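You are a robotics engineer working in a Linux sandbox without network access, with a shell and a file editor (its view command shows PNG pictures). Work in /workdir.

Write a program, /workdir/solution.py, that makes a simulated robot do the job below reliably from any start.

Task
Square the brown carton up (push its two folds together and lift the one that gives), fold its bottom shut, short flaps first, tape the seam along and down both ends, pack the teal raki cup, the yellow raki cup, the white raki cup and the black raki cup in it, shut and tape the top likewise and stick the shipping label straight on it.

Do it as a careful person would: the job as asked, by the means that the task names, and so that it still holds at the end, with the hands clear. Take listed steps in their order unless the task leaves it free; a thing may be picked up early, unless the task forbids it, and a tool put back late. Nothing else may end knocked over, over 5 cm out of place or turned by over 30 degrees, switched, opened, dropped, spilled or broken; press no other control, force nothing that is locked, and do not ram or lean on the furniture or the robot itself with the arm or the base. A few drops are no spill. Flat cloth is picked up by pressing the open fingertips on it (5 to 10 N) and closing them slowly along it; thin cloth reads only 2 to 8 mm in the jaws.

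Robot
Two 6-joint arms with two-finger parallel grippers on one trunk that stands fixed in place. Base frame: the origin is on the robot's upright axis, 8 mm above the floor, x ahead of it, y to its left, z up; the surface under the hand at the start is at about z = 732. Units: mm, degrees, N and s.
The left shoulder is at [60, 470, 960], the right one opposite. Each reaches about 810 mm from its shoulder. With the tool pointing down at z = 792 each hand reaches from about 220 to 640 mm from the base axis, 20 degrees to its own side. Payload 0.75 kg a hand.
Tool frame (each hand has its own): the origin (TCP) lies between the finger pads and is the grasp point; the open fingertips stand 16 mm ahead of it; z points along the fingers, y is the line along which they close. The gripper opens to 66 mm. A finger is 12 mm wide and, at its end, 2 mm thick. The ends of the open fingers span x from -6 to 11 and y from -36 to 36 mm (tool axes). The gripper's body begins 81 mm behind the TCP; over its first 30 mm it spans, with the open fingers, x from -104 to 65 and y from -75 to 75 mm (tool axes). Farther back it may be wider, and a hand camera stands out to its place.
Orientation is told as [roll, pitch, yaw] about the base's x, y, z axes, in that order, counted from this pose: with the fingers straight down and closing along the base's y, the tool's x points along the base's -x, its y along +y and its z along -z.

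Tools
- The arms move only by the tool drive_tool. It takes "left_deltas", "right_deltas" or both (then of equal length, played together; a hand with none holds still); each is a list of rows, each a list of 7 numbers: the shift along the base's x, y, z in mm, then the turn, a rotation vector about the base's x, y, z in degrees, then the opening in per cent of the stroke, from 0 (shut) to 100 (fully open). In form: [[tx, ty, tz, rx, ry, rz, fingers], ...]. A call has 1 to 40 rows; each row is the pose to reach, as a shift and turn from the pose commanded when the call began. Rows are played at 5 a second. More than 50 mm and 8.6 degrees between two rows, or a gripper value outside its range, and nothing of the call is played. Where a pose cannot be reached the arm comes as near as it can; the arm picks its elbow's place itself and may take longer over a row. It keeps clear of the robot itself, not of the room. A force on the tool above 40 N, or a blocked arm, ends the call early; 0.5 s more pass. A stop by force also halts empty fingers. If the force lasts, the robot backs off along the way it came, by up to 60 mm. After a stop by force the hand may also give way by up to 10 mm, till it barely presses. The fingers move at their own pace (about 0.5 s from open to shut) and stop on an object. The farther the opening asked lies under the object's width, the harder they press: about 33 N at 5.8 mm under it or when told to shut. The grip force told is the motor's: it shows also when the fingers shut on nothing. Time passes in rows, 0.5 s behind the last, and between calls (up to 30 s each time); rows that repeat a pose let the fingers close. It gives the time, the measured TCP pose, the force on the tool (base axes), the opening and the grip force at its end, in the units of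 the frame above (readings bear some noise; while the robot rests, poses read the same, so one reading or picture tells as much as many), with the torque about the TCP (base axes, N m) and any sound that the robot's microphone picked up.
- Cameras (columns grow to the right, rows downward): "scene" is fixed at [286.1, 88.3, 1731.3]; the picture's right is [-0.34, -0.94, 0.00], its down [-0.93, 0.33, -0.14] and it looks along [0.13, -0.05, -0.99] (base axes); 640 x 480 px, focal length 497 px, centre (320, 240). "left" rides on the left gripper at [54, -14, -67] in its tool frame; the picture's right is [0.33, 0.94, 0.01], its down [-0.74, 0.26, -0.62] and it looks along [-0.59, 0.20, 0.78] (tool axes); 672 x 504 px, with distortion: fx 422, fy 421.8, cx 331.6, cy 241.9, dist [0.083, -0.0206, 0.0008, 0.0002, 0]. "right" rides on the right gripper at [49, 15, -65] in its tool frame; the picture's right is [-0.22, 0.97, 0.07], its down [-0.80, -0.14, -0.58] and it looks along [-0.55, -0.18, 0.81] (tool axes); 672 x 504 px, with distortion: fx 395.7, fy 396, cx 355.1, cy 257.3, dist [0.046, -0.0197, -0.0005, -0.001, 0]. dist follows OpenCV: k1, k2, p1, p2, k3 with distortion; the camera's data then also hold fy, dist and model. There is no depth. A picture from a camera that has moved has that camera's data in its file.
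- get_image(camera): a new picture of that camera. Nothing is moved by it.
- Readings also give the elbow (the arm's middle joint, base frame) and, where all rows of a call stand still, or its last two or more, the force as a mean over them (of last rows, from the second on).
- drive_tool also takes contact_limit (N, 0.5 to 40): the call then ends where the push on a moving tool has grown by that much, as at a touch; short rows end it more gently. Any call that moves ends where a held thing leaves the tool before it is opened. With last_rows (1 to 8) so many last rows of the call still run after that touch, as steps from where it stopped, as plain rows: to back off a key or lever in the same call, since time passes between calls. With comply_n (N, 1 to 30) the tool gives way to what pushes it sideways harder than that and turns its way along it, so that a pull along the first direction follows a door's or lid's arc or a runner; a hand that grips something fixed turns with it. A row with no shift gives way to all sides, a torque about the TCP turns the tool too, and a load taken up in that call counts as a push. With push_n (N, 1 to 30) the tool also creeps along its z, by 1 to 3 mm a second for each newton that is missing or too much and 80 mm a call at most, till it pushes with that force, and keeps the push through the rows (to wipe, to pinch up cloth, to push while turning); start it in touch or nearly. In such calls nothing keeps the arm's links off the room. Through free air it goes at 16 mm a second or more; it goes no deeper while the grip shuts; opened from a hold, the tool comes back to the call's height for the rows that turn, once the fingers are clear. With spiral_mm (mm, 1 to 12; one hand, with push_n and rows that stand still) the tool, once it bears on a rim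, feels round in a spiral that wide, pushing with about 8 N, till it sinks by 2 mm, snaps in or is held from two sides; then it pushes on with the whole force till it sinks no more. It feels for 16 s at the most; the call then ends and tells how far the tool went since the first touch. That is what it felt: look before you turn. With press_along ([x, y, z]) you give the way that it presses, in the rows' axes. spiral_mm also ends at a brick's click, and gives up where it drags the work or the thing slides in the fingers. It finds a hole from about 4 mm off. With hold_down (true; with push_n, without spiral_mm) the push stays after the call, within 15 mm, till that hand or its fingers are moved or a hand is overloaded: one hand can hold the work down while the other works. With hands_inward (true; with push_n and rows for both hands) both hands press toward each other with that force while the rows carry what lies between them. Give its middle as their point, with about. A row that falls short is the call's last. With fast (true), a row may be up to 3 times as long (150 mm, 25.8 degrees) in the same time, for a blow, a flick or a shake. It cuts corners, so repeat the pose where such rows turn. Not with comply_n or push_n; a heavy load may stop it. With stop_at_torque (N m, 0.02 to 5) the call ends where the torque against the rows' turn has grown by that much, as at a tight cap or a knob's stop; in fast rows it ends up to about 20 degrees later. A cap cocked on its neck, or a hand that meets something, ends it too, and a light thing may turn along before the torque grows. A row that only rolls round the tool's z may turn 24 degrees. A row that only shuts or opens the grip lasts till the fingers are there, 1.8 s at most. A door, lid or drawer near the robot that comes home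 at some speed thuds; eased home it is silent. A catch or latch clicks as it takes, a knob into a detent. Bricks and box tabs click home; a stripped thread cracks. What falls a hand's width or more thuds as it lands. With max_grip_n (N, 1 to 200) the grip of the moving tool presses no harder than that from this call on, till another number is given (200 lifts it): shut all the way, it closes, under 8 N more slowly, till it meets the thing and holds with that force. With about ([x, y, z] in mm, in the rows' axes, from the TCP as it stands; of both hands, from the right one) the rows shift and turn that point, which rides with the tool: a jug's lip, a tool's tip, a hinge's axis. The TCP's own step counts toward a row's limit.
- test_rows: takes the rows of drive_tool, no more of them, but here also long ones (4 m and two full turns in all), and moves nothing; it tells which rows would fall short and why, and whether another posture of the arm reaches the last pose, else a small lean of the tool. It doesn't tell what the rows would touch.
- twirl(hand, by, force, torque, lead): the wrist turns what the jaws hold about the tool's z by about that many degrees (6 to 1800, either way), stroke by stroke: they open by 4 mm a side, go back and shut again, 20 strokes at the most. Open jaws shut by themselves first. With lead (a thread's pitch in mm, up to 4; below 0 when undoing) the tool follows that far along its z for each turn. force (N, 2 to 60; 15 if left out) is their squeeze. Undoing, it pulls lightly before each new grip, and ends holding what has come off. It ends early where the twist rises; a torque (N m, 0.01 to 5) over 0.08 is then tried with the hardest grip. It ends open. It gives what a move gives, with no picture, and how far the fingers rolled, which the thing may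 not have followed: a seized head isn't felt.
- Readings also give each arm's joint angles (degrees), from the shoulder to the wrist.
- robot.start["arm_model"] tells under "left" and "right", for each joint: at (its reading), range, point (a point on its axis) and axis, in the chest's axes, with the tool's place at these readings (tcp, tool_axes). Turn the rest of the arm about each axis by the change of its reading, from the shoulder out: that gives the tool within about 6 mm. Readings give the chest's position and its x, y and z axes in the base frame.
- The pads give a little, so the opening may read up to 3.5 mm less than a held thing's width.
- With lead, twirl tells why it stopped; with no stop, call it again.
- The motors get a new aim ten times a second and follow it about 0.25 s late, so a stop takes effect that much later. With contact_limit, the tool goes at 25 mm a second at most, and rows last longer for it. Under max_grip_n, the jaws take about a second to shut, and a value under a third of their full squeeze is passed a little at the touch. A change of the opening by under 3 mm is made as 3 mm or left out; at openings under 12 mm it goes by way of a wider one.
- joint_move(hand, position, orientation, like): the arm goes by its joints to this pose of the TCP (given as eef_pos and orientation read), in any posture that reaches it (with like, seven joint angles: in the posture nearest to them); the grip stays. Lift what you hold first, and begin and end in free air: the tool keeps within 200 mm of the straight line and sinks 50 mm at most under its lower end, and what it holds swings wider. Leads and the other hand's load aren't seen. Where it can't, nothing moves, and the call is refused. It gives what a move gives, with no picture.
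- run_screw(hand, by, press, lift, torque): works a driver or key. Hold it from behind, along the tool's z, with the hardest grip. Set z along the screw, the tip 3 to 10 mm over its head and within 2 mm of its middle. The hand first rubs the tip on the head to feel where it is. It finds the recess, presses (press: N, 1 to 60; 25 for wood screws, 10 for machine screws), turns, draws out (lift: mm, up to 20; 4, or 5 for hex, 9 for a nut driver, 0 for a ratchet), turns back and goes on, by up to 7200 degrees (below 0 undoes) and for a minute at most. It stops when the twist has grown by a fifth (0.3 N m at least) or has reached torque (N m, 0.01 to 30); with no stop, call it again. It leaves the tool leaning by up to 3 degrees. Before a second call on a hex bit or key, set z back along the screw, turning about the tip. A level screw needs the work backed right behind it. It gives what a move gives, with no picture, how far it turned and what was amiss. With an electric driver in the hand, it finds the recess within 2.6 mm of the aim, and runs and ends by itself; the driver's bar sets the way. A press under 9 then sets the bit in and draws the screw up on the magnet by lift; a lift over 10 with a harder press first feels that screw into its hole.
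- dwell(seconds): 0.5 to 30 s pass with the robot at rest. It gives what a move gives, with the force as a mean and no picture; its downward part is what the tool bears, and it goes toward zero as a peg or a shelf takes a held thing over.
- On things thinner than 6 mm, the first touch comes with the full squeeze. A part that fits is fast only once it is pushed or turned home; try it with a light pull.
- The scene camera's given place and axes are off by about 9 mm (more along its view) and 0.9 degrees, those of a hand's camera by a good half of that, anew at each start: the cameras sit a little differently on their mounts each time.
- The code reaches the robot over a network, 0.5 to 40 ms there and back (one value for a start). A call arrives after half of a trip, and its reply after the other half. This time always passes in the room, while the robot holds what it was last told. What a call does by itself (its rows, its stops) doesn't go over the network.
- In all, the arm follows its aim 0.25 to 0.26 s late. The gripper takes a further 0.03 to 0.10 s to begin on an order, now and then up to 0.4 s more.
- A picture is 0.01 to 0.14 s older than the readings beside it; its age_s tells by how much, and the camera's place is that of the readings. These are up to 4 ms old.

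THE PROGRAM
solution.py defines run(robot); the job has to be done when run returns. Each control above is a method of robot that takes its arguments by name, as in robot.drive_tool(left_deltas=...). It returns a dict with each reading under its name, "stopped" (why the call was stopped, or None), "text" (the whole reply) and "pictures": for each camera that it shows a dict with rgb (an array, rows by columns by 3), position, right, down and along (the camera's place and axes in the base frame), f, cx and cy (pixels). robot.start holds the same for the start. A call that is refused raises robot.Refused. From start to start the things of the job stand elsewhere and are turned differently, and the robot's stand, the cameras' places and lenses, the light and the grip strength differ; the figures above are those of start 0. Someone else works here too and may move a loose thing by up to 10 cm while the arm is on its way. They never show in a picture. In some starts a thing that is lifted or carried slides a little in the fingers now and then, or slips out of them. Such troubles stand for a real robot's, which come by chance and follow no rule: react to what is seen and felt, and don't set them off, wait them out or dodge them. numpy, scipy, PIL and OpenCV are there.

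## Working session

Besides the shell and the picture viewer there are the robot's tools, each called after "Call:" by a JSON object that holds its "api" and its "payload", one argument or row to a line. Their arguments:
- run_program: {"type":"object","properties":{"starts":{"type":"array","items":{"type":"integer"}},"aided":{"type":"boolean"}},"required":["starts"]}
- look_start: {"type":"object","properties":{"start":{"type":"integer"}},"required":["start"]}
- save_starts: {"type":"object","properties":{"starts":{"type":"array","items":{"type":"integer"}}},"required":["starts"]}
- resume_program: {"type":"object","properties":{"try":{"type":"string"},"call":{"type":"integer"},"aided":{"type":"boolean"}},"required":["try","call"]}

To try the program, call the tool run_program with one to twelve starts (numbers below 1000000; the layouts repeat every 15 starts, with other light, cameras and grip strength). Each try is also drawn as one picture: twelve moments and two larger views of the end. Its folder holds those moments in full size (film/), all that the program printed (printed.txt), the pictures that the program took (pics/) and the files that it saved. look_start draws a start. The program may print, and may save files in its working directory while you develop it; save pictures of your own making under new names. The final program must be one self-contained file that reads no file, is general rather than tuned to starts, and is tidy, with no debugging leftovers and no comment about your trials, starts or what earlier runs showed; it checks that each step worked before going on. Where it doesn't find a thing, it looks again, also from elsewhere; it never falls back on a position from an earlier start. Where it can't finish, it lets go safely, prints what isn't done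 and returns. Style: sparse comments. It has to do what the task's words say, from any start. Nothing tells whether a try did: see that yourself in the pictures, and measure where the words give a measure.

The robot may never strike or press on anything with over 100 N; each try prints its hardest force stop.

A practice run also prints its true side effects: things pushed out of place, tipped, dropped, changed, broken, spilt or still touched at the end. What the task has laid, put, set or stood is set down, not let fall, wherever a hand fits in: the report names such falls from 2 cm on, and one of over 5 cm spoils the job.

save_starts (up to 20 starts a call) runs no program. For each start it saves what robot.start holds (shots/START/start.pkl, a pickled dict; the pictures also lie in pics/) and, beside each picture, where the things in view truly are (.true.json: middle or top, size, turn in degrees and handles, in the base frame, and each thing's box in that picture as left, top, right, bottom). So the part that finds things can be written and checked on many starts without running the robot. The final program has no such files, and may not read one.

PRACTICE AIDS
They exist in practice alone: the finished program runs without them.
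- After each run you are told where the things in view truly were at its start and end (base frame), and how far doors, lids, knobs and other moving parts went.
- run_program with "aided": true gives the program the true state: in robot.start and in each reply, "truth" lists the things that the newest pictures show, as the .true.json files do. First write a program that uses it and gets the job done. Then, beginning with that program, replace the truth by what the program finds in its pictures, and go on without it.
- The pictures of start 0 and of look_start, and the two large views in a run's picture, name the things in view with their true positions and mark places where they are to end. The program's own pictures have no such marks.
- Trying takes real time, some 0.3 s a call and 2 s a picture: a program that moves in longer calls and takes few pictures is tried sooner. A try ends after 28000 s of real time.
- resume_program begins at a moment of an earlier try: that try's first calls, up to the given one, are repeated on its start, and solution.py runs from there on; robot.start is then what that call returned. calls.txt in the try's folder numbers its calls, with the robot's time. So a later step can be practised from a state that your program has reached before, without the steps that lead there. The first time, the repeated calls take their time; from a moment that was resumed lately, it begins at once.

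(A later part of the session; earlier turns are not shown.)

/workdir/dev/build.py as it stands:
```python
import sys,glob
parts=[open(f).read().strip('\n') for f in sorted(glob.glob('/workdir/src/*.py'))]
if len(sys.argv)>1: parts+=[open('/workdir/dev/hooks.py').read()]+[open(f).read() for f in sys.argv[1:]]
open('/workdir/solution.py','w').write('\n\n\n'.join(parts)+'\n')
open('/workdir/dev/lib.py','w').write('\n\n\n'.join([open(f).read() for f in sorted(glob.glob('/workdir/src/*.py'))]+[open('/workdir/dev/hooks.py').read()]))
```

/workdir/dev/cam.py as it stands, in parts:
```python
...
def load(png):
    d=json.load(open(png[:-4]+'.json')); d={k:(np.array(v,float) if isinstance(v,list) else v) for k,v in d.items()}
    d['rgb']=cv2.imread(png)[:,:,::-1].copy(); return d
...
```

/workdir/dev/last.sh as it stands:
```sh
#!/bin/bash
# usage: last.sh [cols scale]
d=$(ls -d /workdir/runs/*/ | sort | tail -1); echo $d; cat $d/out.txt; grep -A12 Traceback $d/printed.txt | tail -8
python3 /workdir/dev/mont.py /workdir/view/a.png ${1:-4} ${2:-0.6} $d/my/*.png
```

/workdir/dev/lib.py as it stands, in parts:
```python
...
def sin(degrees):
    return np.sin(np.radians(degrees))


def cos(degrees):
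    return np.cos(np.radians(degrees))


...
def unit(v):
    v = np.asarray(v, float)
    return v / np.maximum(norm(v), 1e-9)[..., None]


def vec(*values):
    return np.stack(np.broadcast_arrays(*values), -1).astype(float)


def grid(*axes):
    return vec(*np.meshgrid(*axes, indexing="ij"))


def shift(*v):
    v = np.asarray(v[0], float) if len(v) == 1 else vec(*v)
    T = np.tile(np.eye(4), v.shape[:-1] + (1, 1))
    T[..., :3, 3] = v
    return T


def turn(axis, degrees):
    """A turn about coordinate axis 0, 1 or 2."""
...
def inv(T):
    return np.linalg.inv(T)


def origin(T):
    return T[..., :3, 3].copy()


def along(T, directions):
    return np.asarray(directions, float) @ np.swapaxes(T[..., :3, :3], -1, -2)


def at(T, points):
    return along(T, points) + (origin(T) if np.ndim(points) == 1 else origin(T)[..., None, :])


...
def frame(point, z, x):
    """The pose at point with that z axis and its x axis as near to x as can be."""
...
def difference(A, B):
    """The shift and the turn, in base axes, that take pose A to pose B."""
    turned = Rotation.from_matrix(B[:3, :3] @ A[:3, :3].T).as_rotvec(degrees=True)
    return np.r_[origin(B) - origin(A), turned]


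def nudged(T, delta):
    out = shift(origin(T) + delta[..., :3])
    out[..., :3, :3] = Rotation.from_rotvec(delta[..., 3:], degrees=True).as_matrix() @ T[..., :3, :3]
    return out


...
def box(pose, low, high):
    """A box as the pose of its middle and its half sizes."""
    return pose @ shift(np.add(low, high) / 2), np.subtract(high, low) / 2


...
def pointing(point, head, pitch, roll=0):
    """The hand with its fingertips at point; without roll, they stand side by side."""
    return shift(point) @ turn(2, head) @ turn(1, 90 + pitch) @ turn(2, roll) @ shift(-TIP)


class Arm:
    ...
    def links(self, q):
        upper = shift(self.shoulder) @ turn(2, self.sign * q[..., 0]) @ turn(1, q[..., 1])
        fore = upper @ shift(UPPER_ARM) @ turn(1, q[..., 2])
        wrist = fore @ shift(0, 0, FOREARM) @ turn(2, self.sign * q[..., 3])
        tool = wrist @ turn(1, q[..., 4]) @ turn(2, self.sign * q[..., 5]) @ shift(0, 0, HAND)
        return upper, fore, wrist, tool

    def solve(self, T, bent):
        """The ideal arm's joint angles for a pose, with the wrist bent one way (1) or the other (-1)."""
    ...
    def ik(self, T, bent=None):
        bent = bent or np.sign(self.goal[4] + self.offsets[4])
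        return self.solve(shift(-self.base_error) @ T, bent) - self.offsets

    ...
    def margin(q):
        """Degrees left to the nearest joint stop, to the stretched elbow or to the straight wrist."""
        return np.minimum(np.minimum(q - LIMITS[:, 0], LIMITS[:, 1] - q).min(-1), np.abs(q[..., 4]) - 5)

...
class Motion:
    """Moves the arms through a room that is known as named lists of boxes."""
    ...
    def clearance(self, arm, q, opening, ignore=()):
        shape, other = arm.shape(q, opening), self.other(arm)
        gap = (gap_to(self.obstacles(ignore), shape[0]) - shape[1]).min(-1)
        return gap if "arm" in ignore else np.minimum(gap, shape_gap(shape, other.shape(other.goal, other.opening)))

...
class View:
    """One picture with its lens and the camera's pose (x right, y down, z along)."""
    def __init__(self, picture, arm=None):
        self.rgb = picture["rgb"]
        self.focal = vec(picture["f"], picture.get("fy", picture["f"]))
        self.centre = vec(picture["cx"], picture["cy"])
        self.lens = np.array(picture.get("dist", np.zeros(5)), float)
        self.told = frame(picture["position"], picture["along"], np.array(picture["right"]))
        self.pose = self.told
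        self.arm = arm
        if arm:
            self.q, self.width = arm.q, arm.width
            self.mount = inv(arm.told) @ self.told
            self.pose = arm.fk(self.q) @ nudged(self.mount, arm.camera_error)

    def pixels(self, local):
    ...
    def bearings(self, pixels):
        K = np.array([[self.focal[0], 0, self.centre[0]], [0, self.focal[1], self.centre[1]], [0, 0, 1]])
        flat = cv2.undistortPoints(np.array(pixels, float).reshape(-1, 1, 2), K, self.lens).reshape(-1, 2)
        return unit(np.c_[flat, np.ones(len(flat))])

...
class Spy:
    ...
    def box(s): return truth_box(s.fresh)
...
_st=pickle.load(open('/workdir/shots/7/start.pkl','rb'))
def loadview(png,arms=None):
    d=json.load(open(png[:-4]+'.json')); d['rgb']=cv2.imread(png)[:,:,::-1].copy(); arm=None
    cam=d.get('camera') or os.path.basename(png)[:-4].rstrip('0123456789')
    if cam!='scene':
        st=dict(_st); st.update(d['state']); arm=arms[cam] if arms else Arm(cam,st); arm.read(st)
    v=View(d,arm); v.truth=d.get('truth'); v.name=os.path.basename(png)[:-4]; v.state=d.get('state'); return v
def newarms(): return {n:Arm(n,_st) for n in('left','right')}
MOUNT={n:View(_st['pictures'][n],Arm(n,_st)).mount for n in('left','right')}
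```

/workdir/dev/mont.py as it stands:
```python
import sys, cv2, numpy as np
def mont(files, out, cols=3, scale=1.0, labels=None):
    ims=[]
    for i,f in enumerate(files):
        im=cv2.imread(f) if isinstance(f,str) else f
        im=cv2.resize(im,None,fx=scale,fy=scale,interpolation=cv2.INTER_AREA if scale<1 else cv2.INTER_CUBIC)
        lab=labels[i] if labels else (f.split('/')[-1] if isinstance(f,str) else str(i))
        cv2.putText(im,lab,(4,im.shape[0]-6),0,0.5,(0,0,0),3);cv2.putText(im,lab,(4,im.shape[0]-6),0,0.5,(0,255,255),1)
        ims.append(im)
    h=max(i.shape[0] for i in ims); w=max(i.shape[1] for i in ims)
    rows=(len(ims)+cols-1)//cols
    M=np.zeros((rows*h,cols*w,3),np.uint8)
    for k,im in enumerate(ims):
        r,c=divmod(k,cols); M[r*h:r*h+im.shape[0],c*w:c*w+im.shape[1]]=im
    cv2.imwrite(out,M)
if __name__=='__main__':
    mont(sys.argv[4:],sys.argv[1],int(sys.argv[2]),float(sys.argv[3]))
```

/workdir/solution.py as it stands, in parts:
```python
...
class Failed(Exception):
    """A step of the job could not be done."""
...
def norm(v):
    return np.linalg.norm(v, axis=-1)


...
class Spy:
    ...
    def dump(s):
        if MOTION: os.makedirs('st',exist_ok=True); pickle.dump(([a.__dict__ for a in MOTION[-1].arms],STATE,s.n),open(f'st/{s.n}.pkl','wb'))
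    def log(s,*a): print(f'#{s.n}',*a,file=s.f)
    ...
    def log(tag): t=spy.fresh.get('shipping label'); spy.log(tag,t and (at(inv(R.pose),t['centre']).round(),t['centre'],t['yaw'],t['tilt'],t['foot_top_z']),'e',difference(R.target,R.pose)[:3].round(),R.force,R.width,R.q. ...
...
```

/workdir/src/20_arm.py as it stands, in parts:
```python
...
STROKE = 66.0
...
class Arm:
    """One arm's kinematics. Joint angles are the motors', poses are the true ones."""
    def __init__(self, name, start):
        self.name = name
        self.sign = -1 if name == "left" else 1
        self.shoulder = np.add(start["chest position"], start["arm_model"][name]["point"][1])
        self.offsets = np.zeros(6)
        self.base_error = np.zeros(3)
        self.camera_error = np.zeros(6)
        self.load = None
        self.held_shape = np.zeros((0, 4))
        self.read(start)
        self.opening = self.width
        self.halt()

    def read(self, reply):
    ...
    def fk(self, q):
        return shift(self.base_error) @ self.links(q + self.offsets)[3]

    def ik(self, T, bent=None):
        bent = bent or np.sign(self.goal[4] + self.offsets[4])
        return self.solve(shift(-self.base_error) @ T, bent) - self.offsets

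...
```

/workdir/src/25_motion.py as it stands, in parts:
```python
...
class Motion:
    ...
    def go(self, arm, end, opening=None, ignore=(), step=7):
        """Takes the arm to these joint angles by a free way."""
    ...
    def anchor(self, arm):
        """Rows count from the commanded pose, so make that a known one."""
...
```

```bash
cd /workdir && cat > dev/design.py <<'E'
import sys,time; sys.path.insert(0,'/workdir/dev')
from lib import *
import lib
class R: start=lib._st
m=Motion(R); rng=np.random.default_rng(1)
m.room['table']=[box(np.eye(4),[100,-1900,600],[1200,1900,845])]; m.room['leaf']=[box(shift(570,0,750)@turn(1,-58),[0,-330,-300],[380,900,0])]
leafs=[at(shift(x,y,742)@turn(1,-54),grid(np.linspace(20,290,5),np.linspace(-190,190,6),[0.]).reshape(-1,3)) for x,y in((610,370),(680,40),(770,180),(630,170))]
def look(arm,eye,target,roll): return frame(eye,target-eye,vec(.1,.2,1))@turn(2,roll)@turn(0,-10)@inv(MOUNT[arm.name])
for arm in m.arms:
    sg=-arm.sign; v=View(lib._st['pictures'][arm.name],arm); v.focal[:]=410
    def cam(q,z): return nudged(np.eye(4),z[15:21])@shift(z[6:9])@arm.links(q+z[:6])[3]@nudged(MOUNT[arm.name],z[9:15])
    work=[]
    while len(work)<60:
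        q=arm.ik(pointing(vec(rng.uniform(320,520),70+sg*rng.uniform(-50,200),rng.uniform(750,920)),-sg*rng.uniform(0,110),rng.uniform(20,90),rng.uniform(-90,90)),rng.choice([1,1,-1]))
        if arm.margin(q)>3: work.append(q)
    work=np.array(work); E=np.eye(22)*1e-3
    tcp=lambda z:(origin(nudged(np.eye(4),z[15:21])@shift(z[6:9])@arm.links(work+z[:6])[3])-vec(750,200,850))*(1+z[21]/100)
    Jw=np.array([(tcp(e)-tcp(0*e)).ravel()/1e-3 for e in E]).T; W=Jw.T@Jw/len(work)
    cands=[]
    while len(cands)<900:
        eye=vec(rng.uniform(250,600),80+sg*rng.uniform(-100,450),rng.uniform(930,1250)); tg=vec(rng.uniform(560,760),rng.uniform(80,300),rng.uniform(760,850))
        q=arm.ik(look(arm,eye,tg,rng.uniform(0,360)),rng.choice([1,-1])).round()
        if arm.margin(q)<10 or m.clearance(arm,q,66,['arm'])<25: continue
        H=[]; C=cam(q,0*E[0])
        for P in leafs:
            uv=v.pixels(at(inv(C),P)); ok=(uv[:,0]>0)&(uv[:,0]<672)&(uv[:,1]>0)&((uv[:,1]<200)|((uv[:,1]<504)&(abs(uv[:,0]-336)<150)))&(unit(origin(C)-P)@vec(-sin(54),0,cos(54))>cos(52))
            if ok.sum()<4: H.append(np.zeros((22,22))); continue
            f=lambda z:v.pixels(at(inv(cam(q,z)),(P[ok]-vec(750,200,850))/(1+z[21]/100)+vec(750,200,850))).ravel()
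            J=np.array([(f(e)-f(0*e))/1e-3 for e in E]).T; N=J[:,9:15]*[.15,.15,.15,.04,.04,.04]
            H.append(J.T@np.linalg.solve(np.eye(len(J))*.4**2+N@N.T,J))
        cands.append((q,np.array(H)))
    H0=np.diag(1/np.r_[1,.6,.6,3,1.5,2.5,5,3,1.5,5,3,5,.4,.4,.4,[1e3]*7]**2)[None]; Hs=np.array([c[1] for c in cands])
    cost=lambda H:np.sqrt(np.einsum('ij,...ji->...',W,np.linalg.inv(H))).mean(-1)
    S=[]
    for k in range(9):
        c=cost(H0+Hs[S].sum(0)+Hs); S.append(c.argmin()); print(k,c.min().round(2),end='; ')
    for it in range(18): S.pop(0); c=cost(H0+Hs[S].sum(0)+Hs); c[S]=99; S.append(c.argmin())
    Q=[cands[i][0] for i in S]; home=vec(10,-10,90,0,70,0)
    Q=min(itertools.permutations(range(9)),key=lambda p,D=np.abs(np.array(Q+[home])[:,None]-np.array(Q+[home])).max(-1).tolist():sum(D[a][b] for a,b in zip((9,)+p,p+(9,)))) and [Q[i] for i in min(itertools.permutations(range(9)),key=lambda p,D=np.abs(np.array(Q+[home])[:,None]-np.array(Q+[home])).max(-1).tolist():sum(D[a][b] for a,b in zip((9,)+p,p+(9,))))]
    print('\n',arm.name,c.min()); [print(q.astype(int).tolist(),origin(cam(q,0*E[0])).round(),cam(q,0*E[0])[:3,2]) for q in Q]
E
time python3 dev/design.py
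```

```text
0 408.95; 1 5.73; 2 2.03; 3 1.18; 4 0.92; 5 0.76; 6 0.69; 7 0.62; 8 0.57; 
 left 0.5241217786119822
[-17, 26, 120, 93, 88, -29] [403. 435. 988.] [ 0.7 -0.6 -0.5]
[36, 26, 94, 128, -28, -90] [479. 176. 929.] [ 0.9  0.3 -0.2]
[35, 36, 55, -18, 79, -70] [ 535.  242. 1050.] [ 0.3 -0.5 -0.8]
[-37, -45, 162, -74, -56, -123] [ 268.  500. 1125.] [ 0.6 -0.4 -0.7]
[29, 28, 63, -161, -41, -73] [ 559.  116. 1142.] [ 0.4  0.1 -0.9]
[48, 0, 132, -78, 28, 24] [342. 295. 958.] [ 0.7 -0.7 -0.3]
[23, -3, 143, -62, -31, 101] [296. 263. 952.] [ 0.9 -0.2 -0.3]
[41, 56, 26, -30, 80, 78] [539.  77. 985.] [ 0.7  0.6 -0.3]
[71, 33, 95, -58, 98, 21] [257. 174. 963.] [ 1.   0.1 -0.3]
0 326.24; 1 7.03; 2 3.15; 3 1.7; 4 1.16; 5 0.92; 6 0.82; 7 0.76; 8 0.7; 
 right 0.6667193898048734
[35, 10, 132, 118, 55, -70] [ 273. -163.  978.] [ 0.7  0.7 -0.2]
[68, 55, 44, 150, -31, -90] [309. 168. 942.] [ 0.9  0.2 -0.3]
[60, 45, 55, 134, -60, 101] [ 460.  -18. 1012.] [ 0.3  0.5 -0.8]
[54, 44, 56, 102, -36, 91] [ 522.    3. 1089.] [ 0.5  0.4 -0.8]
[43, 42, 47, 39, 41, 105] [ 491.   39. 1119.] [ 0.2  0.3 -0.9]
[41, 23, 124, -14, -61, 140] [ 372. -126. 1006.] [ 0.7  0.5 -0.5]
[51, 49, 50, -17, 32, 75] [459.  58. 964.] [ 0.9 -0.  -0.3]
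[76, 36, 84, -69, 74, 28] [286. -64. 948.] [ 0.9  0.4 -0.1]
[13, 20, 68, -119, -79, -131] [ 480. -229. 1200.] [ 0.3  0.4 -0.8]
real	0m50.072s
user	0m50.043s
sys	0m0.208s
```

```bash
cd /workdir && cat >> src/25_motion.py <<'E'

    def face(self, arm, target, offset, opening=STROKE):
        """Turns the hand's camera on the target from about that offset."""
        stray = np.vstack([np.zeros(3), self.random.normal(0, 25, (20, 3)), self.random.normal(0, 70, (60, 3))])
        cameras = np.array([frame(target + eye, -eye, vec(0.3, 0.2, 1)) for eye in offset + stray])
        poses = cameras[:, None] @ turn(2, np.arange(0, 360, 20)) @ turn(0, -10) @ inv(arm.mount)
        q = np.array([arm.ik(poses, bent) for bent in (1, -1)])
        cost = (norm((q - arm.goal) * [1, 1, 1, 0.5, 0.5, 0.4]) * 0.3 + norm(stray)[:, None])[arm.margin(q) > 6]
        q = q[arm.margin(q) > 6]
        free = self.clearance(arm, q, opening) > 20
        if not free.any():
            raise Failed(f"the {arm.name} hand cannot look at {np.round(target)}")
        self.go(arm, q[free][cost[free].argmin()], opening)

    def picture(self, arm=None):
        name = arm.name if arm else "scene"
        return View(self.robot.get_image(camera=name)["pictures"][name], arm)

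    def look(self, arm, target, offset, opening=STROKE):
        self.face(arm, target, offset, opening)
        return self.picture(arm)
E
python3 - <<'E'
s=open('/workdir/src/20_arm.py').read()
s=s.replace("        self.read(start)\n","        self.read(start)\n        self.mount = inv(self.told) @ View(start[\"pictures\"][name]).pose\n")
open('/workdir/src/20_arm.py','w').write(s)
E
cat > src/35_calibration.py <<'E'
# ------------------------------------------------------------- calibration

REST = vec(-10, -35, 125, 0, 70, 0)
# Postures with widely differing joint angles from which the hand cameras see the table and the leaflet.
SURVEY = {
    "left": [[-17, 26, 120, 93, 88, -29], [36, 26, 94, 128, -28, -90], [35, 36, 55, -18, 79, -70],
             [-37, -45, 162, -74, -56, -123], [29, 28, 63, -161, -41, -73], [23, -3, 143, -62, -31, 101],
             [48, 0, 132, -78, 28, 24], [41, 56, 26, -30, 80, 78], [71, 33, 95, -58, 98, 21]],
    "right": [[35, 10, 132, 118, 55, -70], [68, 55, 44, 150, -31, -90], [60, 45, 55, 134, -60, 101],
              [54, 44, 56, 102, -36, 91], [43, 42, 47, 39, 41, 105], [51, 49, 50, -17, 32, 75],
              [76, 36, 84, -69, 74, 28], [41, 23, 124, -14, -61, 140], [13, 20, 68, -119, -79, -131]]}
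E
cat > exp/survey.py <<'E'
def run(robot):
    spy=Spy(robot); m=Motion(spy); L,R=m.arms
    m.room['table']=[box(np.eye(4),[100,-1900,600],[1200,1900,845])]; m.room['leaf']=[box(shift(570,0,750)@turn(1,-58),[0,-330,-300],[380,900,0])]
    for a in m.arms: m.anchor(a)
    for a in m.arms: m.go(a,REST)
    r=robot.get_image(camera='scene'); spy.log(list(r)); spy.n+=1
    m.picture()
    for a,looks in ((L,[((440,400),(-60,40,300)),((440,170),(-80,130,300)),((440,60),(60,160,260))]),(R,[((420,-280),(-60,-80,300)),((480,-120),(-120,-140,280)),((440,100),(-40,-170,290))])):
        for t,o in looks: m.look(a,vec(*t,742),vec(*o)); spy.log(a.goal,a.q-a.goal)
        for q in SURVEY[a.name]: m.go(a,vec(*q)); m.picture(a); spy.log(a.goal,a.q-a.goal)
        m.go(a,REST)
    m.picture(); spy.dump()
E
cat > dev/dry.py <<'E'
# dry run of solution.py against a fake robot that follows commands exactly (reach checks only)
import sys; sys.path.insert(0,'/workdir'); import os,pickle; os.chdir('/tmp')
import solution as S
from solution import *
class Fake:
    Refused=KeyboardInterrupt
    def __init__(s): s.start=pickle.load(open('/workdir/shots/7/start.pkl','rb')); s.start.update(stopped=None,text='clock',truth=json.load(open('/workdir/shots/7/pics/000_scene.true.json'))['things'])
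    def __getattr__(s,n): return lambda **k:s.start
S.Motion.take=lambda m,r:r
_p=S.Motion.play
def play(m,paths,**k):
    _p(m,paths,**k)
    for a in m.arms: a.q=a.goal; a.width=a.opening
S.Motion.play=play; S.report=lambda *a:0
try: S.run(Fake()); print('dry ok')
finally: print(open('out.txt').read()[-1500:])
E
python3 dev/build.py exp/survey.py && time python3 dev/dry.py | head -5
```

```text
dry ok
rce', 'right_joint angles', 'right_elbow', 'chest position', 'chest axes', 'pictures', 'arm_model', 'truth']
#8 [-17.7  -2.7 123.9  47.9  62.5  37.9] [0. 0. 0. 0. 0. 0.]
#10 [  6.5   3.1 121.7  62.5  61.9  20.9] [0. 0. 0. 0. 0. 0.]
#12 [ 15.9  24.7 101.8  73.   54.   74.8] [0. 0. 0. 0. 0. 0.]
real	0m2.338s
user	0m2.241s
sys	0m0.233s
```

Call:
{"api": "run_program", "payload": {
  "starts": [7,2],
  "aided": true
}}

```text
start 7: the program ran to its end; ended at 160 s after 62 calls; force stops 0; side effects: none; picture: runs/060_start7/film.png
truly, at the start (base frame, mm): brown carton middle [472.0, 71.0, 751.0], turned -90.0 degrees; teal raki cup middle [374.0, -305.0, 774.0], turned -58.0 degrees; brown carton inside top [432.0, 71.0, 823.0], turned -90.0 degrees; yellow raki cup middle [446.0, -394.0, 774.0], turned 70.0 degrees; white raki cup middle [393.0, -216.0, 774.0], turned 126.0 degrees; black raki cup middle [278.0, -176.0, 774.0], turned 14.0 degrees; shipping label middle [570.0, -307.0, 825.0], turned -116.0 degrees; brown carton left bottom flap middle [394.0, 96.0, 758.0], turned to 0.0 degrees (shut 90.0, open 0.0); brown carton front bottom flap middle [390.0, 70.0, 751.0], turned to 0.0 degrees (shut 90.0, open 0.0); brown carton back bottom flap middle [391.0, -69.0, 760.0], turned to 0.0 degrees (shut 90.0, open 0.0); brown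 carton left wall middle [472.0, 96.0, 758.0], turned to 2.0 degrees (shut 90.0, open 0.0); brown carton back wall middle [473.0, -69.0, 760.0], turned to 178.0 degrees (shut 90.0, open 0.0); label feeder middle [594.0, -319.0, 787.0], turned -116.0 degrees; brown carton right wall middle [473.0, -94.0, 754.0], turned to 2.0 degrees (shut 90.0, open 0.0); brown carton left top flap middle [549.0, 97.0, 758.0], turned to 0.0 degrees (shut 90.0, open 0.0); brown carton front top flap middle [553.0, 71.0, 751.0], turned to 0.0 degrees (shut 90.0, open 0.0)
truly, at the end (base frame, mm): teal raki cup middle [374.0, -305.0, 774.0], turned -58.0 degrees; brown carton inside top [432.0, 71.0, 823.0], turned -90.0 degrees; yellow raki cup middle [446.0, -394.0, 774.0], turned 70.0 degrees; white raki cup middle [393.0, -216.0, 774.0], turned 126.0 degrees; black raki cup middle [278.0, -176.0, 774.0], turned 14.0 degrees; shipping label middle [570.0, -307.0, 825.0], turned -116.0 degrees; clay rosette middle [357.0, 537.0, 778.0], turned -92.0 degrees; clay leaf middle [432.0, 534.0, 778.0], turned -92.0 degrees; slate slab middle [434.0, 576.0, 762.0], turned -92.0 degrees; loop handle middle [507.0, 530.0, 788.0], turned -2.0 degrees; blue t-shirt middle [442.0, -719.0, 776.0], its own corners (two of the hem, then the upper outer ends) [[386.0, -739.0, 755.0], [414.0, -694.0, 751.0], [450.0, -753.0, 751.0], [447.0, -573.0, 757.0]], the middle of its top edge [483.0, -683.0, 751.0], 20% lying open; red tape gun middle [500.0, 289.0, 779.0], turned 14.0 degrees; label feeder middle [594.0, -319.0, 787.0], turned -116.0 degrees
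truly, parts that move: brown carton left bottom flap turns from 90 (shut) to 0 (open) degrees: 0 at the start, 0 to 0 on the way, 0 at the end; brown carton front bottom flap turns from 90 (shut) to 0 (open) degrees: 0 at the start, 0 to 0 on the way, 0 at the end; brown carton back bottom flap turns from 90 (shut) to 0 (open) degrees: 0 at the start, 0 to 0 on the way, 0 at the end; brown carton left wall turns from 90 (shut) to 0 (open) degrees: 2 at the start, 2 to 2 on the way, 2 at the end; brown carton back wall turns from 90 (shut) to 0 (open) degrees: 178 at the start, 178 to 178 on the way, 178 at the end; brown carton right wall turns from 90 (shut) to 0 (open) degrees: 2 at the start, 2 to 2 on the way, 2 at the end; brown carton left top flap turns from 90 (shut) to 0 (open) degrees: 0 at the start, 0 to 0 on the way, 0 at the end; brown carton front top flap turns from 90 (shut) to 0 (open) degrees: 0 at the start, 0 to 0 on the way, 0 at the end

start 2: the program ran to its end; ended at 159 s after 62 calls; force stops 0; side effects: none; picture: runs/060_start2/film.png
truly, at the start (base frame, mm): teal raki cup middle [293.0, -21.0, 759.0], turned 92.0 degrees; brown carton inside top [313.0, 206.0, 807.0], turned -17.0 degrees; yellow raki cup middle [289.0, 56.0, 759.0], turned -7.0 degrees; white raki cup middle [538.0, -15.0, 759.0], turned -163.0 degrees; black raki cup middle [279.0, -201.0, 759.0], turned -142.0 degrees; shipping label middle [467.0, -158.0, 809.0], turned -69.0 degrees; brown carton left bottom flap middle [278.0, 177.0, 742.0], turned to 0.0 degrees (shut 90.0, open 0.0); blue t-shirt middle [401.0, -504.0, 760.0], its own corners (two of the hem, then the upper outer ends) [[345.0, -524.0, 739.0], [373.0, -479.0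, 735.0], [408.0, -538.0, 735.0], [408.0, -359.0, 741.0]], the middle of its top edge [443.0, -469.0, 735.0], 20% lying open; brown carton front bottom flap middle [301.0, 166.0, 735.0], turned to -0.0 degrees (shut 90.0, open 0.0); brown carton left wall middle [301.0, 252.0, 742.0], turned to 2.0 degrees (shut 90.0, open 0.0); folded orange t-shirt middle [318.0, -895.0, 765.0], turned -92.0 degrees; brown carton back bottom flap middle [435.0, 126.0, 744.0], turned to 0.0 degrees (shut 90.0, open 0.0); brown carton back wall middle [459.0, 204.0, 744.0], turned to 178.0 degrees (shut 90.0, open 0.0); brown carton left top flap middle [323.0, 326.0, 742.0], turned to 0.0 degrees (shut 90.0, open 0.0); folded orange t-shirt middle [327.0, -891.0, 744.0], turned -95.0 degrees; brown carton front top flap middle [348.0, 322.0, 735.0], turned to -0.0 degrees (shut 90.0, open 0.0)
truly, at the end (base frame, mm): teal raki cup middle [293.0, -21.0, 759.0], turned 92.0 degrees; brown carton inside top [313.0, 206.0, 807.0], turned -17.0 degrees; yellow raki cup middle [289.0, 56.0, 759.0], turned -7.0 degrees; white raki cup middle [538.0, -15.0, 759.0], turned -163.0 degrees; black raki cup middle [279.0, -201.0, 759.0], turned -142.0 degrees; shipping label middle [467.0, -158.0, 809.0], turned -69.0 degrees; blue t-shirt middle [401.0, -504.0, 760.0], its own corners (two of the hem, then the upper outer ends) [[345.0, -524.0, 739.0], [373.0, -479.0, 735.0], [408.0, -538.0, 735.0], [408.0, -359.0, 741.0]], the middle of its top edge [443.0, -469.0, 735.0], 20% lying open; red tape gun middle [444.0, 459.0, 763.0], turned -43.0 degrees; brown carton left top flap middle [323.0, 326.0, 742.0], turned to 0.0 degrees (shut 90.0, open 0.0); brown carton front top flap middle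 [348.0, 322.0, 735.0], turned to -0.0 degrees (shut 90.0, open 0.0); brown carton left wall middle [301.0, 252.0, 742.0], turned to 2.0 degrees (shut 90.0, open 0.0); slate slab middle [410.0, 790.0, 746.0], turned -93.0 degrees; brown carton back top flap middle [482.0, 282.0, 744.0], turned to 0.0 degrees (shut 90.0, open 0.0); clay rosette middle [329.0, 834.0, 762.0], turned -93.0 degrees; loop handle middle [489.0, 806.0, 773.0], turned 1.0 degrees
truly, parts that move: brown carton left bottom flap turns from 90 (shut) to 0 (open) degrees: 0 at the start, 0 to 0 on the way, 0 at the end; brown carton front bottom flap turns from 90 (shut) to 0 (open) degrees: -0 at the start, -0 to -0 on the way, -0 at the end; brown carton left wall turns from 90 (shut) to 0 (open) degrees: 2 at the start, 2 to 2 on the way, 2 at the end; brown carton back bottom flap turns from 90 (shut) to 0 (open) degrees: 0 at the start, 0 to 0 on the way, 0 at the end; brown carton back wall turns from 90 (shut) to 0 (open) degrees: 178 at the start, 178 to 178 on the way, 178 at the end; brown carton left top flap turns from 90 (shut) to 0 (open) degrees: 0 at the start, 0 to 0 on the way, 0 at the end; brown carton front top flap turns from 90 (shut) to 0 (open) degrees: -0 at the start, -0 to -0 on the way, -0 at the end; brown carton back top flap turns from 90 (shut) to 0 (open) degrees: 0 at the start, 0 to 0 on the way, 0 at the end
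```

```bash
cd /workdir; dev/last.sh 6 0.4 | cut -c1-200; tail -3 runs/060*/calls.txt | cut -c1-200; grep -c joint_move runs/06*/calls.txt runs/059*/calls.txt
```

```text
/workdir/runs/060_start7/
#4 ['stopped', 'text', 'taken', 'truth', 'pictures']
#8 [-17.7  -2.7 123.9  47.9  62.5  37.9] [ 0.1  0.  -0.2 -0.1  0.1 -0.2]
#10 [  6.5   3.1 121.7  62.5  61.9  20.9] [ 0.  -0.1 -0.  -0.3 -0.1  0.5]
#12 [ 15.9  24.7 101.8  73.   54.   74.8] [-0.1 -0.   0.3  0.3 -0.1 -0.3]
#14 [-17.  26. 120.  93.  88. -29.] [ 0.   0.1 -0.1  0.  -0.  -0.2]
#16 [ 36.  26.  94. 128. -28. -90.] [ 0.   0.   0.2 -0.5  0.3  0.5]
#19 [ 35.  36.  55. -18.  79. -70.] [-0.   0.2 -0.4  0.4  0.3 -0.1]
#21 [ -37.  -45.  162.  -74.  -56. -123.] [ 0.1  0.4 -0.   0.3 -0.3 -0.6]
#23 [  29.   28.   63. -161.  -41.  -73.] [ 0.   0.   0.1  0.1  0.1 -0. ]
#26 [ 23.  -3. 143. -62. -31. 101.] [ 0.2 -0.2 -0.   0.   0.4 -0. ]
#28 [ 48.   0. 132. -78.  28.  24.] [-0.2  0.1  0.2 -0.6 -0.1  0.8]
#30 [ 41.  56.  26. -30.  80.  78.] [ 0.2  0.1  0.4 -0.1  0.  -0. ]
#32 [ 71.  33.  95. -58.  98.  21.] [-0.1  0.1 -0.4 -0.   0.2 -0.1]
#35 [ -3.2  -3.5 124.1  50.2  64.8  34.6] [ 0.   0.1 -0.  -0.1 -0.  -0. ]
#37 [ 14.1   4.7 120.2  64.3  54.7  11.6] [ 0.  -0.1  0.1 -0.2 -0.  -0. ]
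#39 [37.4 22.2 98.3 77.6 40.5 49.9] [ 0.1 -0.   0.3  0.2 -0.1 -0.4]
#41 [ 35.  10. 132. 118.  55. -70.] [ 0.  -0.1 -0.2 -0.1 -0.1  0.2]
#43 [ 68.  55.  44. 150. -31. -90.] [ 0.1  0.1 -0.3  0.2 -0.4 -0.3]
#45 [ 60.  45.  55. 134. -60. 101.] [-0.  -0.3  0.4 -0.1  0.1  0.1]
#47 [ 54.  44.  56. 102. -36.  91.] [-0.  -0.3  0.3 -0.2 -0.1  0.4]
#49 [ 43.  42.  47.  39.  41. 105.] [-0.2 -0.4  0.2  0.2  0.   0.2]
#51 [ 51.  49.  50. -17.  32.  75.] [ 0.  -0.   0.4 -0.3 -0.1  0.3]
#53 [ 76.  36.  84. -69.  74.  28.] [ 0.  -0.  -0.1  0.1  0.1  0.1]
#56 [ 41.  23. 124. -14. -61. 140.] [-0.   0.1 -0.  -0.1  0.2 -0.2]
#59 [  13.   20.   68. -119.  -79. -131.] [-0.1 -0.2  0.   0.2 -0.2 -0.1]
runs/060_start2/calls.txt:2
runs/060_start7/calls.txt:2tail: option used in invalid context -- 3
grep: runs/059*/calls.txt: No such file or directory
```

View /workdir/view/a.png

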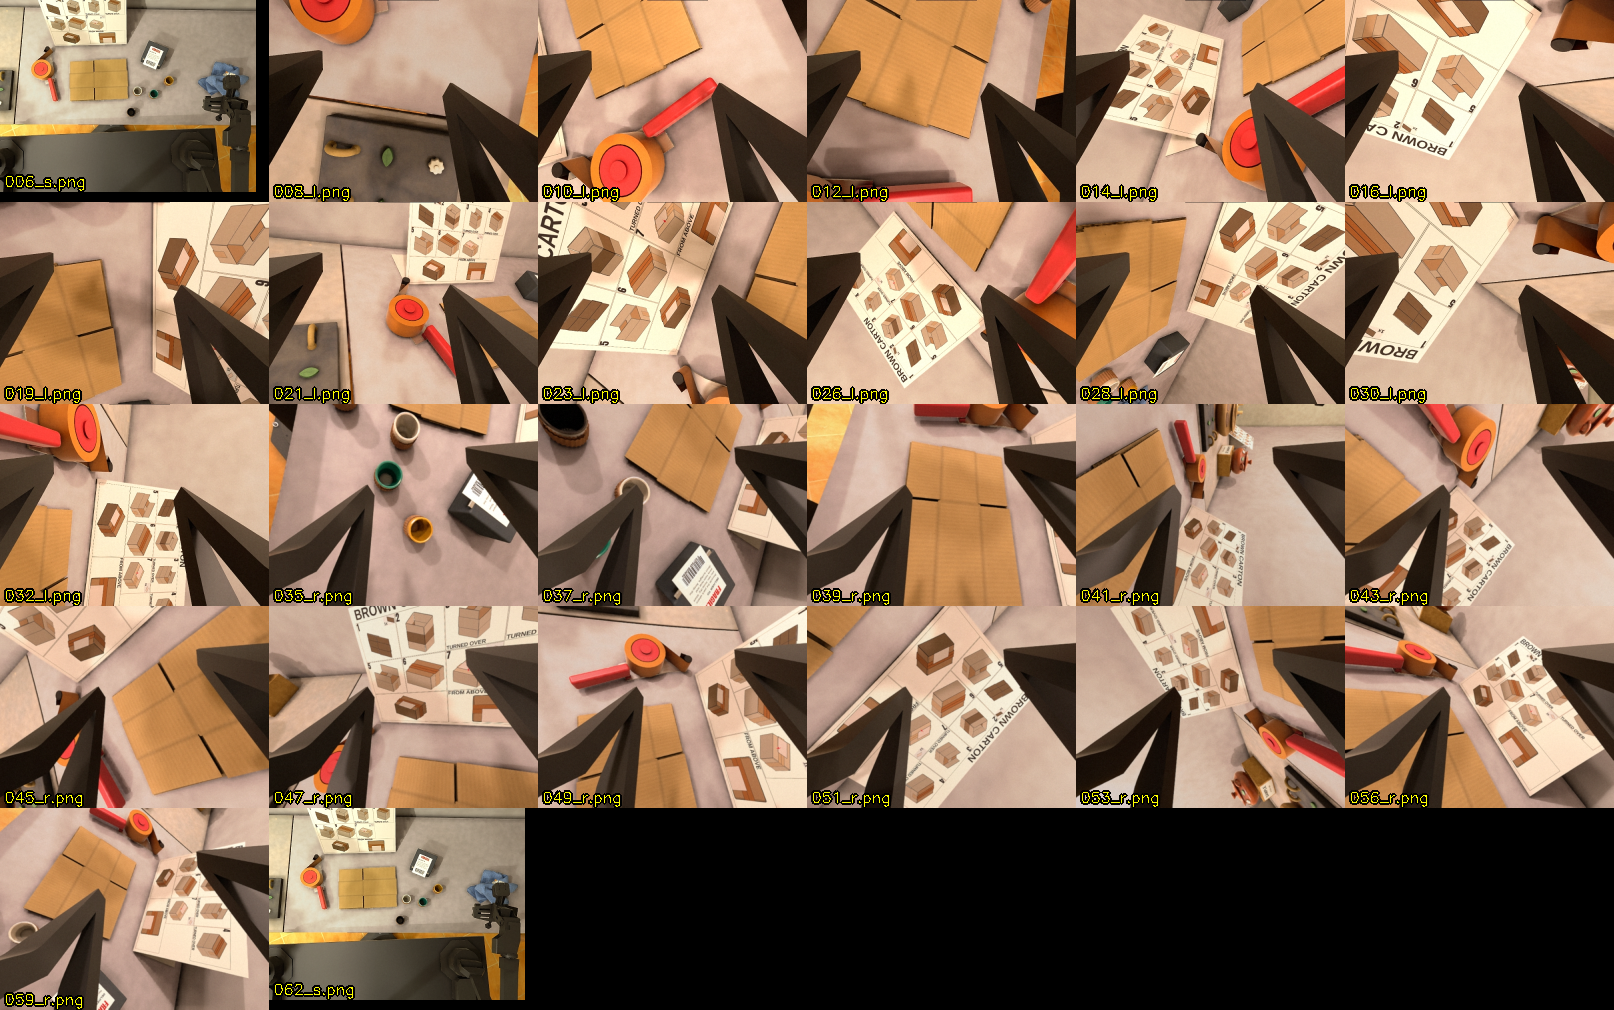

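```bash
cd /workdir && cat >> src/35_calibration.py <<'E'
# Usual errors of an arm's joints, base and camera, and of the scene camera.
ARM_DOUBT = vec(1, 0.6, 0.6, 3, 1.5, 2.5, 5, 3, 1.5, 5, 3, 5, 0.4, 0.4, 0.4)
SCENE_DOUBT = vec(5, 5, 8, 0.6, 0.6, 0.6)


def features(view):
    grey = cv2.cvtColor(view.rgb, cv2.COLOR_RGB2GRAY)
    finder = cv2.SIFT_create(1200, 4, 0.025, 10, 1.4, enable_precise_upscale=True)
    points, looks = finder.detectAndCompute(grey, np.uint8(~view.machinery()))
    small = [i for i, p in enumerate(points) if p.size < 12]
    if len(small) < 10:
        return None
    return view.bearings([points[i].pt for i in small]), np.sqrt(looks[small] / looks[small].sum(1, keepdims=True))


def ray_miss(a, b, baseline):
    """The angle by which two rays fail to meet, in about pixels."""
    normal_a, normal_b = np.cross(baseline, a), np.cross(baseline, b)
    return 400 * (normal_a * b).sum(-1) / np.hypot(norm(normal_a), norm(normal_b))


def match(views):
    """Rays that show the same spot: two arrays of view numbers, two of directions in their cameras."""
    found = [features(view) for view in views]
    pairs = []
    for i, j in itertools.combinations([k for k, f in enumerate(found) if f], 2):
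        (rays_a, looks_a), (rays_b, looks_b) = found[i], found[j]
        unlike = 1 - looks_a @ looks_b.T
        partner, nearest = unlike.argmin(1), np.partition(unlike, 1, axis=1)
        keep = (nearest[:, 0] < 0.7 * nearest[:, 1]) & (unlike.argmin(0)[partner] == np.arange(len(partner)))
        a, b = rays_a[keep], rays_b[partner[keep]]
        A, B = views[i].pose, views[j].pose
        keep = np.abs(ray_miss(along(A, a), along(B, b), origin(B) - origin(A))) < 60
        if keep.sum() >= 12:
            a, b = a[keep], b[keep]
            agree = cv2.findEssentialMat(a[:, :2] / a[:, 2:], b[:, :2] / b[:, 2:], np.eye(3), cv2.RANSAC, 0.99, 0.003)[1]
            if agree is not None and agree.sum() >= 12:
                agree = agree.ravel() > 0
                pairs.append((np.full(agree.sum(), i), np.full(agree.sum(), j), a[agree], b[agree]))
    if len(pairs) < 30:
        raise Failed("the cameras show too little to find the arms' errors")
    return [np.concatenate(part) for part in zip(*pairs)]


def calibrate(arms, views):
    """Sets the arms' errors so that all views agree. Returns the scene camera's error and the spots seen."""
    i, j, a, b = match(views)
    doubt = np.r_[ARM_DOUBT, ARM_DOUBT, SCENE_DOUBT]
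    angles = np.array([view.q if view.arm else np.zeros(6) for view in views])

    def rays(scaled):
        errors = scaled * doubt
        cameras = nudged(np.array([view.told for view in views]), errors[30:])
        for arm, e in zip(arms, errors[:30].reshape(2, 15)):
            arm.offsets, arm.base_error, arm.camera_error = e[:6], e[6:9], e[9:]
            own = [view.arm is arm for view in views]
            cameras[own] = arm.camera(angles[own])
        return cameras, np.einsum("nij,nj->ni", cameras[i, :3, :3], a), np.einsum("nij,nj->ni", cameras[j, :3, :3], b)

    def misses(scaled):
        cameras, ra, rb = rays(scaled)
        return ray_miss(ra, rb, origin(cameras)[j] - origin(cameras)[i])

    scaled = np.zeros(len(doubt))
    for spread in (20, 5, 1.5, 0.5):
        scaled = least_squares(lambda s: np.r_[np.arcsinh(misses(s) / spread).clip(-3, 3) * 0.4, s], scaled,
                               loss="soft_l1", max_nfev=12).x
    cameras, ra, rb = rays(scaled)
    for view, camera in zip(views, cameras):
        view.pose = camera
    normal = np.cross(ra, rb)
    depth = (np.cross(origin(cameras)[j] - origin(cameras)[i], rb) * normal).sum(1) / (normal ** 2).sum(1)
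    sound = (np.abs(misses(scaled)) < 0.7) & (norm(normal) > 0.25) & (depth > 0)
    return (scaled * doubt)[30:], (origin(cameras)[i] + ra * depth[:, None])[sound]
E
python3 - <<'E'
s=open('/workdir/src/20_arm.py').read()
s=s.replace("    def ik(self, T","    def camera(self, q):\n        return self.fk(q) @ nudged(self.mount, self.camera_error)\n\n    def ik(self, T")
open('/workdir/src/20_arm.py','w').write(s)
s=open('/workdir/src/30_camera.py').read()
s=s.replace("""            self.q, self.width = arm.q, arm.width
            self.mount = inv(arm.told) @ self.told
            self.pose = arm.fk(self.q) @ nudged(self.mount, arm.camera_error)
""","""            self.q, self.pose = arm.q, arm.camera(arm.q)

    def machinery(self):
        \"\"\"Where the picture shows large dark things such as the robot.\"\"\"
        dark = ndimage.binary_opening(self.rgb.max(2) < 85, iterations=4)
        return ndimage.binary_dilation(dark, iterations=4)
""")
open('/workdir/src/30_camera.py','w').write(s)
E
cat > dev/tcal.py <<'E'
import sys,time,glob; sys.path.insert(0,'/workdir/dev')
from lib import *
for d in sys.argv[1:]:
    s=int(d.split('start')[1].strip('/')); arms=newarms(); st=pickle.load(open(f'/workdir/shots/{s}/start.pkl','rb')); arms={n:Arm(n,st) for n in arms}
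    V=[loadview(f,arms) for f in sorted(glob.glob(d+'/my/*.png'))][1:]
    t=time.time(); i,j,a,b=match(V); print(s,'matches',len(i),np.bincount(np.r_[i,j],minlength=len(V)),round(time.time()-t,1))
    t=time.time(); e,P=calibrate(list(arms.values()),V); print(' t',round(time.time()-t,1),'scene',e,len(P))
    C=np.array([v.pose for v in V]); r=np.abs(ray_miss(np.einsum('nij,nj->ni',C[i,:3,:3],a),np.einsum('nij,nj->ni',C[j,:3,:3],b),origin(C)[j]-origin(C)[i])); print(' median miss %.2f'%np.median(r),(r<1).mean().round(2))
    cal=pickle.load(open('/workdir/dev/cal.pkl','rb'))
    pickle.dump((arms,V,P,e),open(f'/workdir/dev/ck/cal{s}.pkl','wb'))
    for n,A in arms.items():
        print(' ',np.r_[A.offsets,A.base_error,A.camera_error])
        if (s,n) in cal:
            z=cal[s,n]; B=Arm(n,st); B.offsets,B.base_error=z[:6],z[6:9]; print(' ',z); rng=np.random.default_rng(0); sg=-A.sign
            q=A.ik(pointing(vec(rng.uniform(320,520,200),70+sg*rng.uniform(-50,200,200),rng.uniform(750,920,200)),-sg*rng.uniform(0,110,200),rng.uniform(20,90,200),rng.uniform(-90,90,200)),1); q=q[A.margin(q)>3]
            D=origin(A.fk(q))-origin(B.fk(q)); print('  tcp diff',D.mean(0),D.std(0))
E
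python3 dev/build.py exp/survey.py && python3 dev/tcal.py runs/060_start7 runs/060_start2
```

```text
Traceback (most recent call last):
  File "/workdir/dev/tcal.py", line 2, in <module>
    from lib import *
  File "/workdir/dev/lib.py", line 761, in <module>
    MOUNT={n:View(_st['pictures'][n],Arm(n,_st)).mount for n in('left','right')}
             ^^^^^^^^^^^^^^^^^^^^^^^^^^^^^^^^^^^^^^^^^
AttributeError: 'View' object has no attribute 'mount'
```

```bash
cd /workdir && sed -i "s/^MOUNT=.*/MOUNT={n:Arm(n,_st).mount for n in('left','right')}/" dev/hooks.py && python3 dev/build.py exp/survey.py && python3 dev/tcal.py runs/060_start7 runs/060_start2
```

```text
7 matches 6639 [   0    0    0  404  450  189  478  627  937  636  336  646   28  111   13 1113  875  309  958  658 1148 1272 1215  624  251] 5.3
 t 7.8 scene [-4.6 -2.8  7.6 -1.3  0.  -0. ] 3097
 median miss 0.47 0.76
  [ 0.6 -0.6  0.5 -3.5  1.3  1.2  1.2 -1.4  1.7 -4.5 -0.6  8.   0.4  0.2 -0. ]
  [ 1.1  0.1  0.2 -3.4  1.4  0.9  6.  -2.3 -0.1 -3.7  0.3  7.9  0.2 -0.  -0.1]
  tcp diff [-2.7  4.   6. ] [0.8 0.5 0.7]
  [ 1.4 -0.9  0.7 -3.2 -0.7 -5.1  2.4  3.2 -2.7  0.8  0.5 -5.6  0.5 -0.  -0.1]
  [ 1.1 -0.1  0.2 -3.3 -0.7 -4.6 -1.4  1.8 -0.7  1.5 -1.3 -5.4  0.1 -0.2 -0.4]
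  tcp diff [0.  2.8 3. ] [0.4 0.7 0.6]
2 matches 5772 [   0    0    0  632  857  151  776  506  949  227  674 1117  116  142   27  449 1057  170  684  650  852  717  635  132   24] 5.2
 t 7.5 scene [-1.4  0.4 -1.   0.1  0.6  0.1] 3110
 median miss 0.26 0.91
  [ 1.2  0.6  0.  -3.   0.   2.1  1.  -3.2 -0.3 -1.5 -4.1 -3.4 -0.5  0.6 -0. ]
  [  1.6   0.7   0.4  -5.9  -0.1  -2.2   0.3   2.8   0.3   6.2   0.6 -11.8  -0.5  -0.1  -0. ]
```

```bash
cd /workdir && python3 - <<'E'
import sys,time,glob; sys.path.insert(0,'/workdir/dev')
from lib import *
np.set_printoptions(precision=2)
arms,V,P,e=pickle.load(open('dev/ck/cal7.pkl','rb'))
i,j,a,b=match(V); cal=pickle.load(open('/workdir/dev/cal.pkl','rb'))
def res(C): return np.abs(ray_miss(np.einsum('nij,nj->ni',C[i,:3,:3],a),np.einsum('nij,nj->ni',C[j,:3,:3],b),origin(C)[j]-origin(C)[i]))
r=res(np.array([v.pose for v in V]))
for n,A in arms.items(): z=cal[7,n]; A.offsets,A.base_error,A.camera_error=z[:6],z[6:9],z[9:]
r2=res(np.array([v.arm.camera(v.q) if v.arm else v.pose for v in V]))
for k,v in enumerate(V):
    s=(i==k)|(j==k)
    if v.arm and s.any(): print(v.name,difference(v.arm.links(v.q)[3]@v.arm.mount,v.told),'%.2f %.2f'%(np.median(r[s]),np.median(r2[s])))
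d=json.load(open('runs/060_start7/my/014_l.json')); print({k:d[k] for k in('position','right','along','age_s')},d['state']['left_eef_pos'],d['state']['left_orientation'])
E
```

```text
014_l [ 0.01  0.07 -0.33 -0.02 -0.03  0.1 ] 0.81 1.09
016_l [ 0.01  0.13 -0.42  0.06 -0.04  0.05] 0.46 1.94
019_l [ 0.09  0.16 -0.22  0.05  0.13  0.01] 2.93 2.15
021_l [-0.29 -0.25  0.32  0.18  0.07  0.14] 0.40 0.66
023_l [ 0.01 -0.    0.03  0.05 -0.12  0.12] 0.40 1.12
026_l [ 0.01 -0.26 -0.23 -0.05  0.01  0.01] 0.33 1.36
028_l [-0.26  0.21  0.21  0.12  0.11  0.01] 0.48 1.16
030_l [ 0.05  0.24  0.37 -0.07 -0.05  0.02] 3.85 2.17
032_l [-0.11  0.05  0.38  0.03  0.07 -0.05] 0.34 1.09
035_r [ 0.28 -0.21 -0.34  0.03  0.05  0.03] 3.15 1.74
037_r [ 0.59  0.03 -0.49  0.01 -0.02 -0.02] 3.48 1.93
039_r [ 0.54  0.17 -0.18  0.04  0.09  0.06] 4.22 3.17
041_r [ 0.31  0.19  0.04  0.04 -0.01 -0.08] 0.47 0.64
043_r [ 0.36  0.19 -0.03  0.01  0.01 -0.07] 0.51 0.95
045_r [-0.04 -0.11 -0.47  0.01  0.01 -0.05] 1.98 2.09
047_r [ 0.19  0.18 -0.46 -0.02 -0.01  0.02] 0.35 0.66
049_r [-0.01  0.08 -0.52 -0.04  0.    0.03] 0.42 1.10
051_r [ 0.44  0.14 -0.05 -0.02 -0.04  0.04] 0.38 0.81
053_r [ 0.45 -0.01 -0.27 -0.02 -0.06  0.09] 0.41 1.11
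056_r [ 0.65 -0.12 -0.23  0.04  0.05  0.01] 0.59 0.65
059_r [ 0.19 -0.06 -0.3  -0.03 -0.02  0.07] 0.57 0.77
{'position': [403.7, 435.2, 987.1], 'right': [-0.6586, -0.195, -0.7268], 'along': [0.6863, -0.5519, -0.4738], 'age_s': 0.126} [468.2, 386.0, 954.3] [-90.0, 26.9, 20.6]
```

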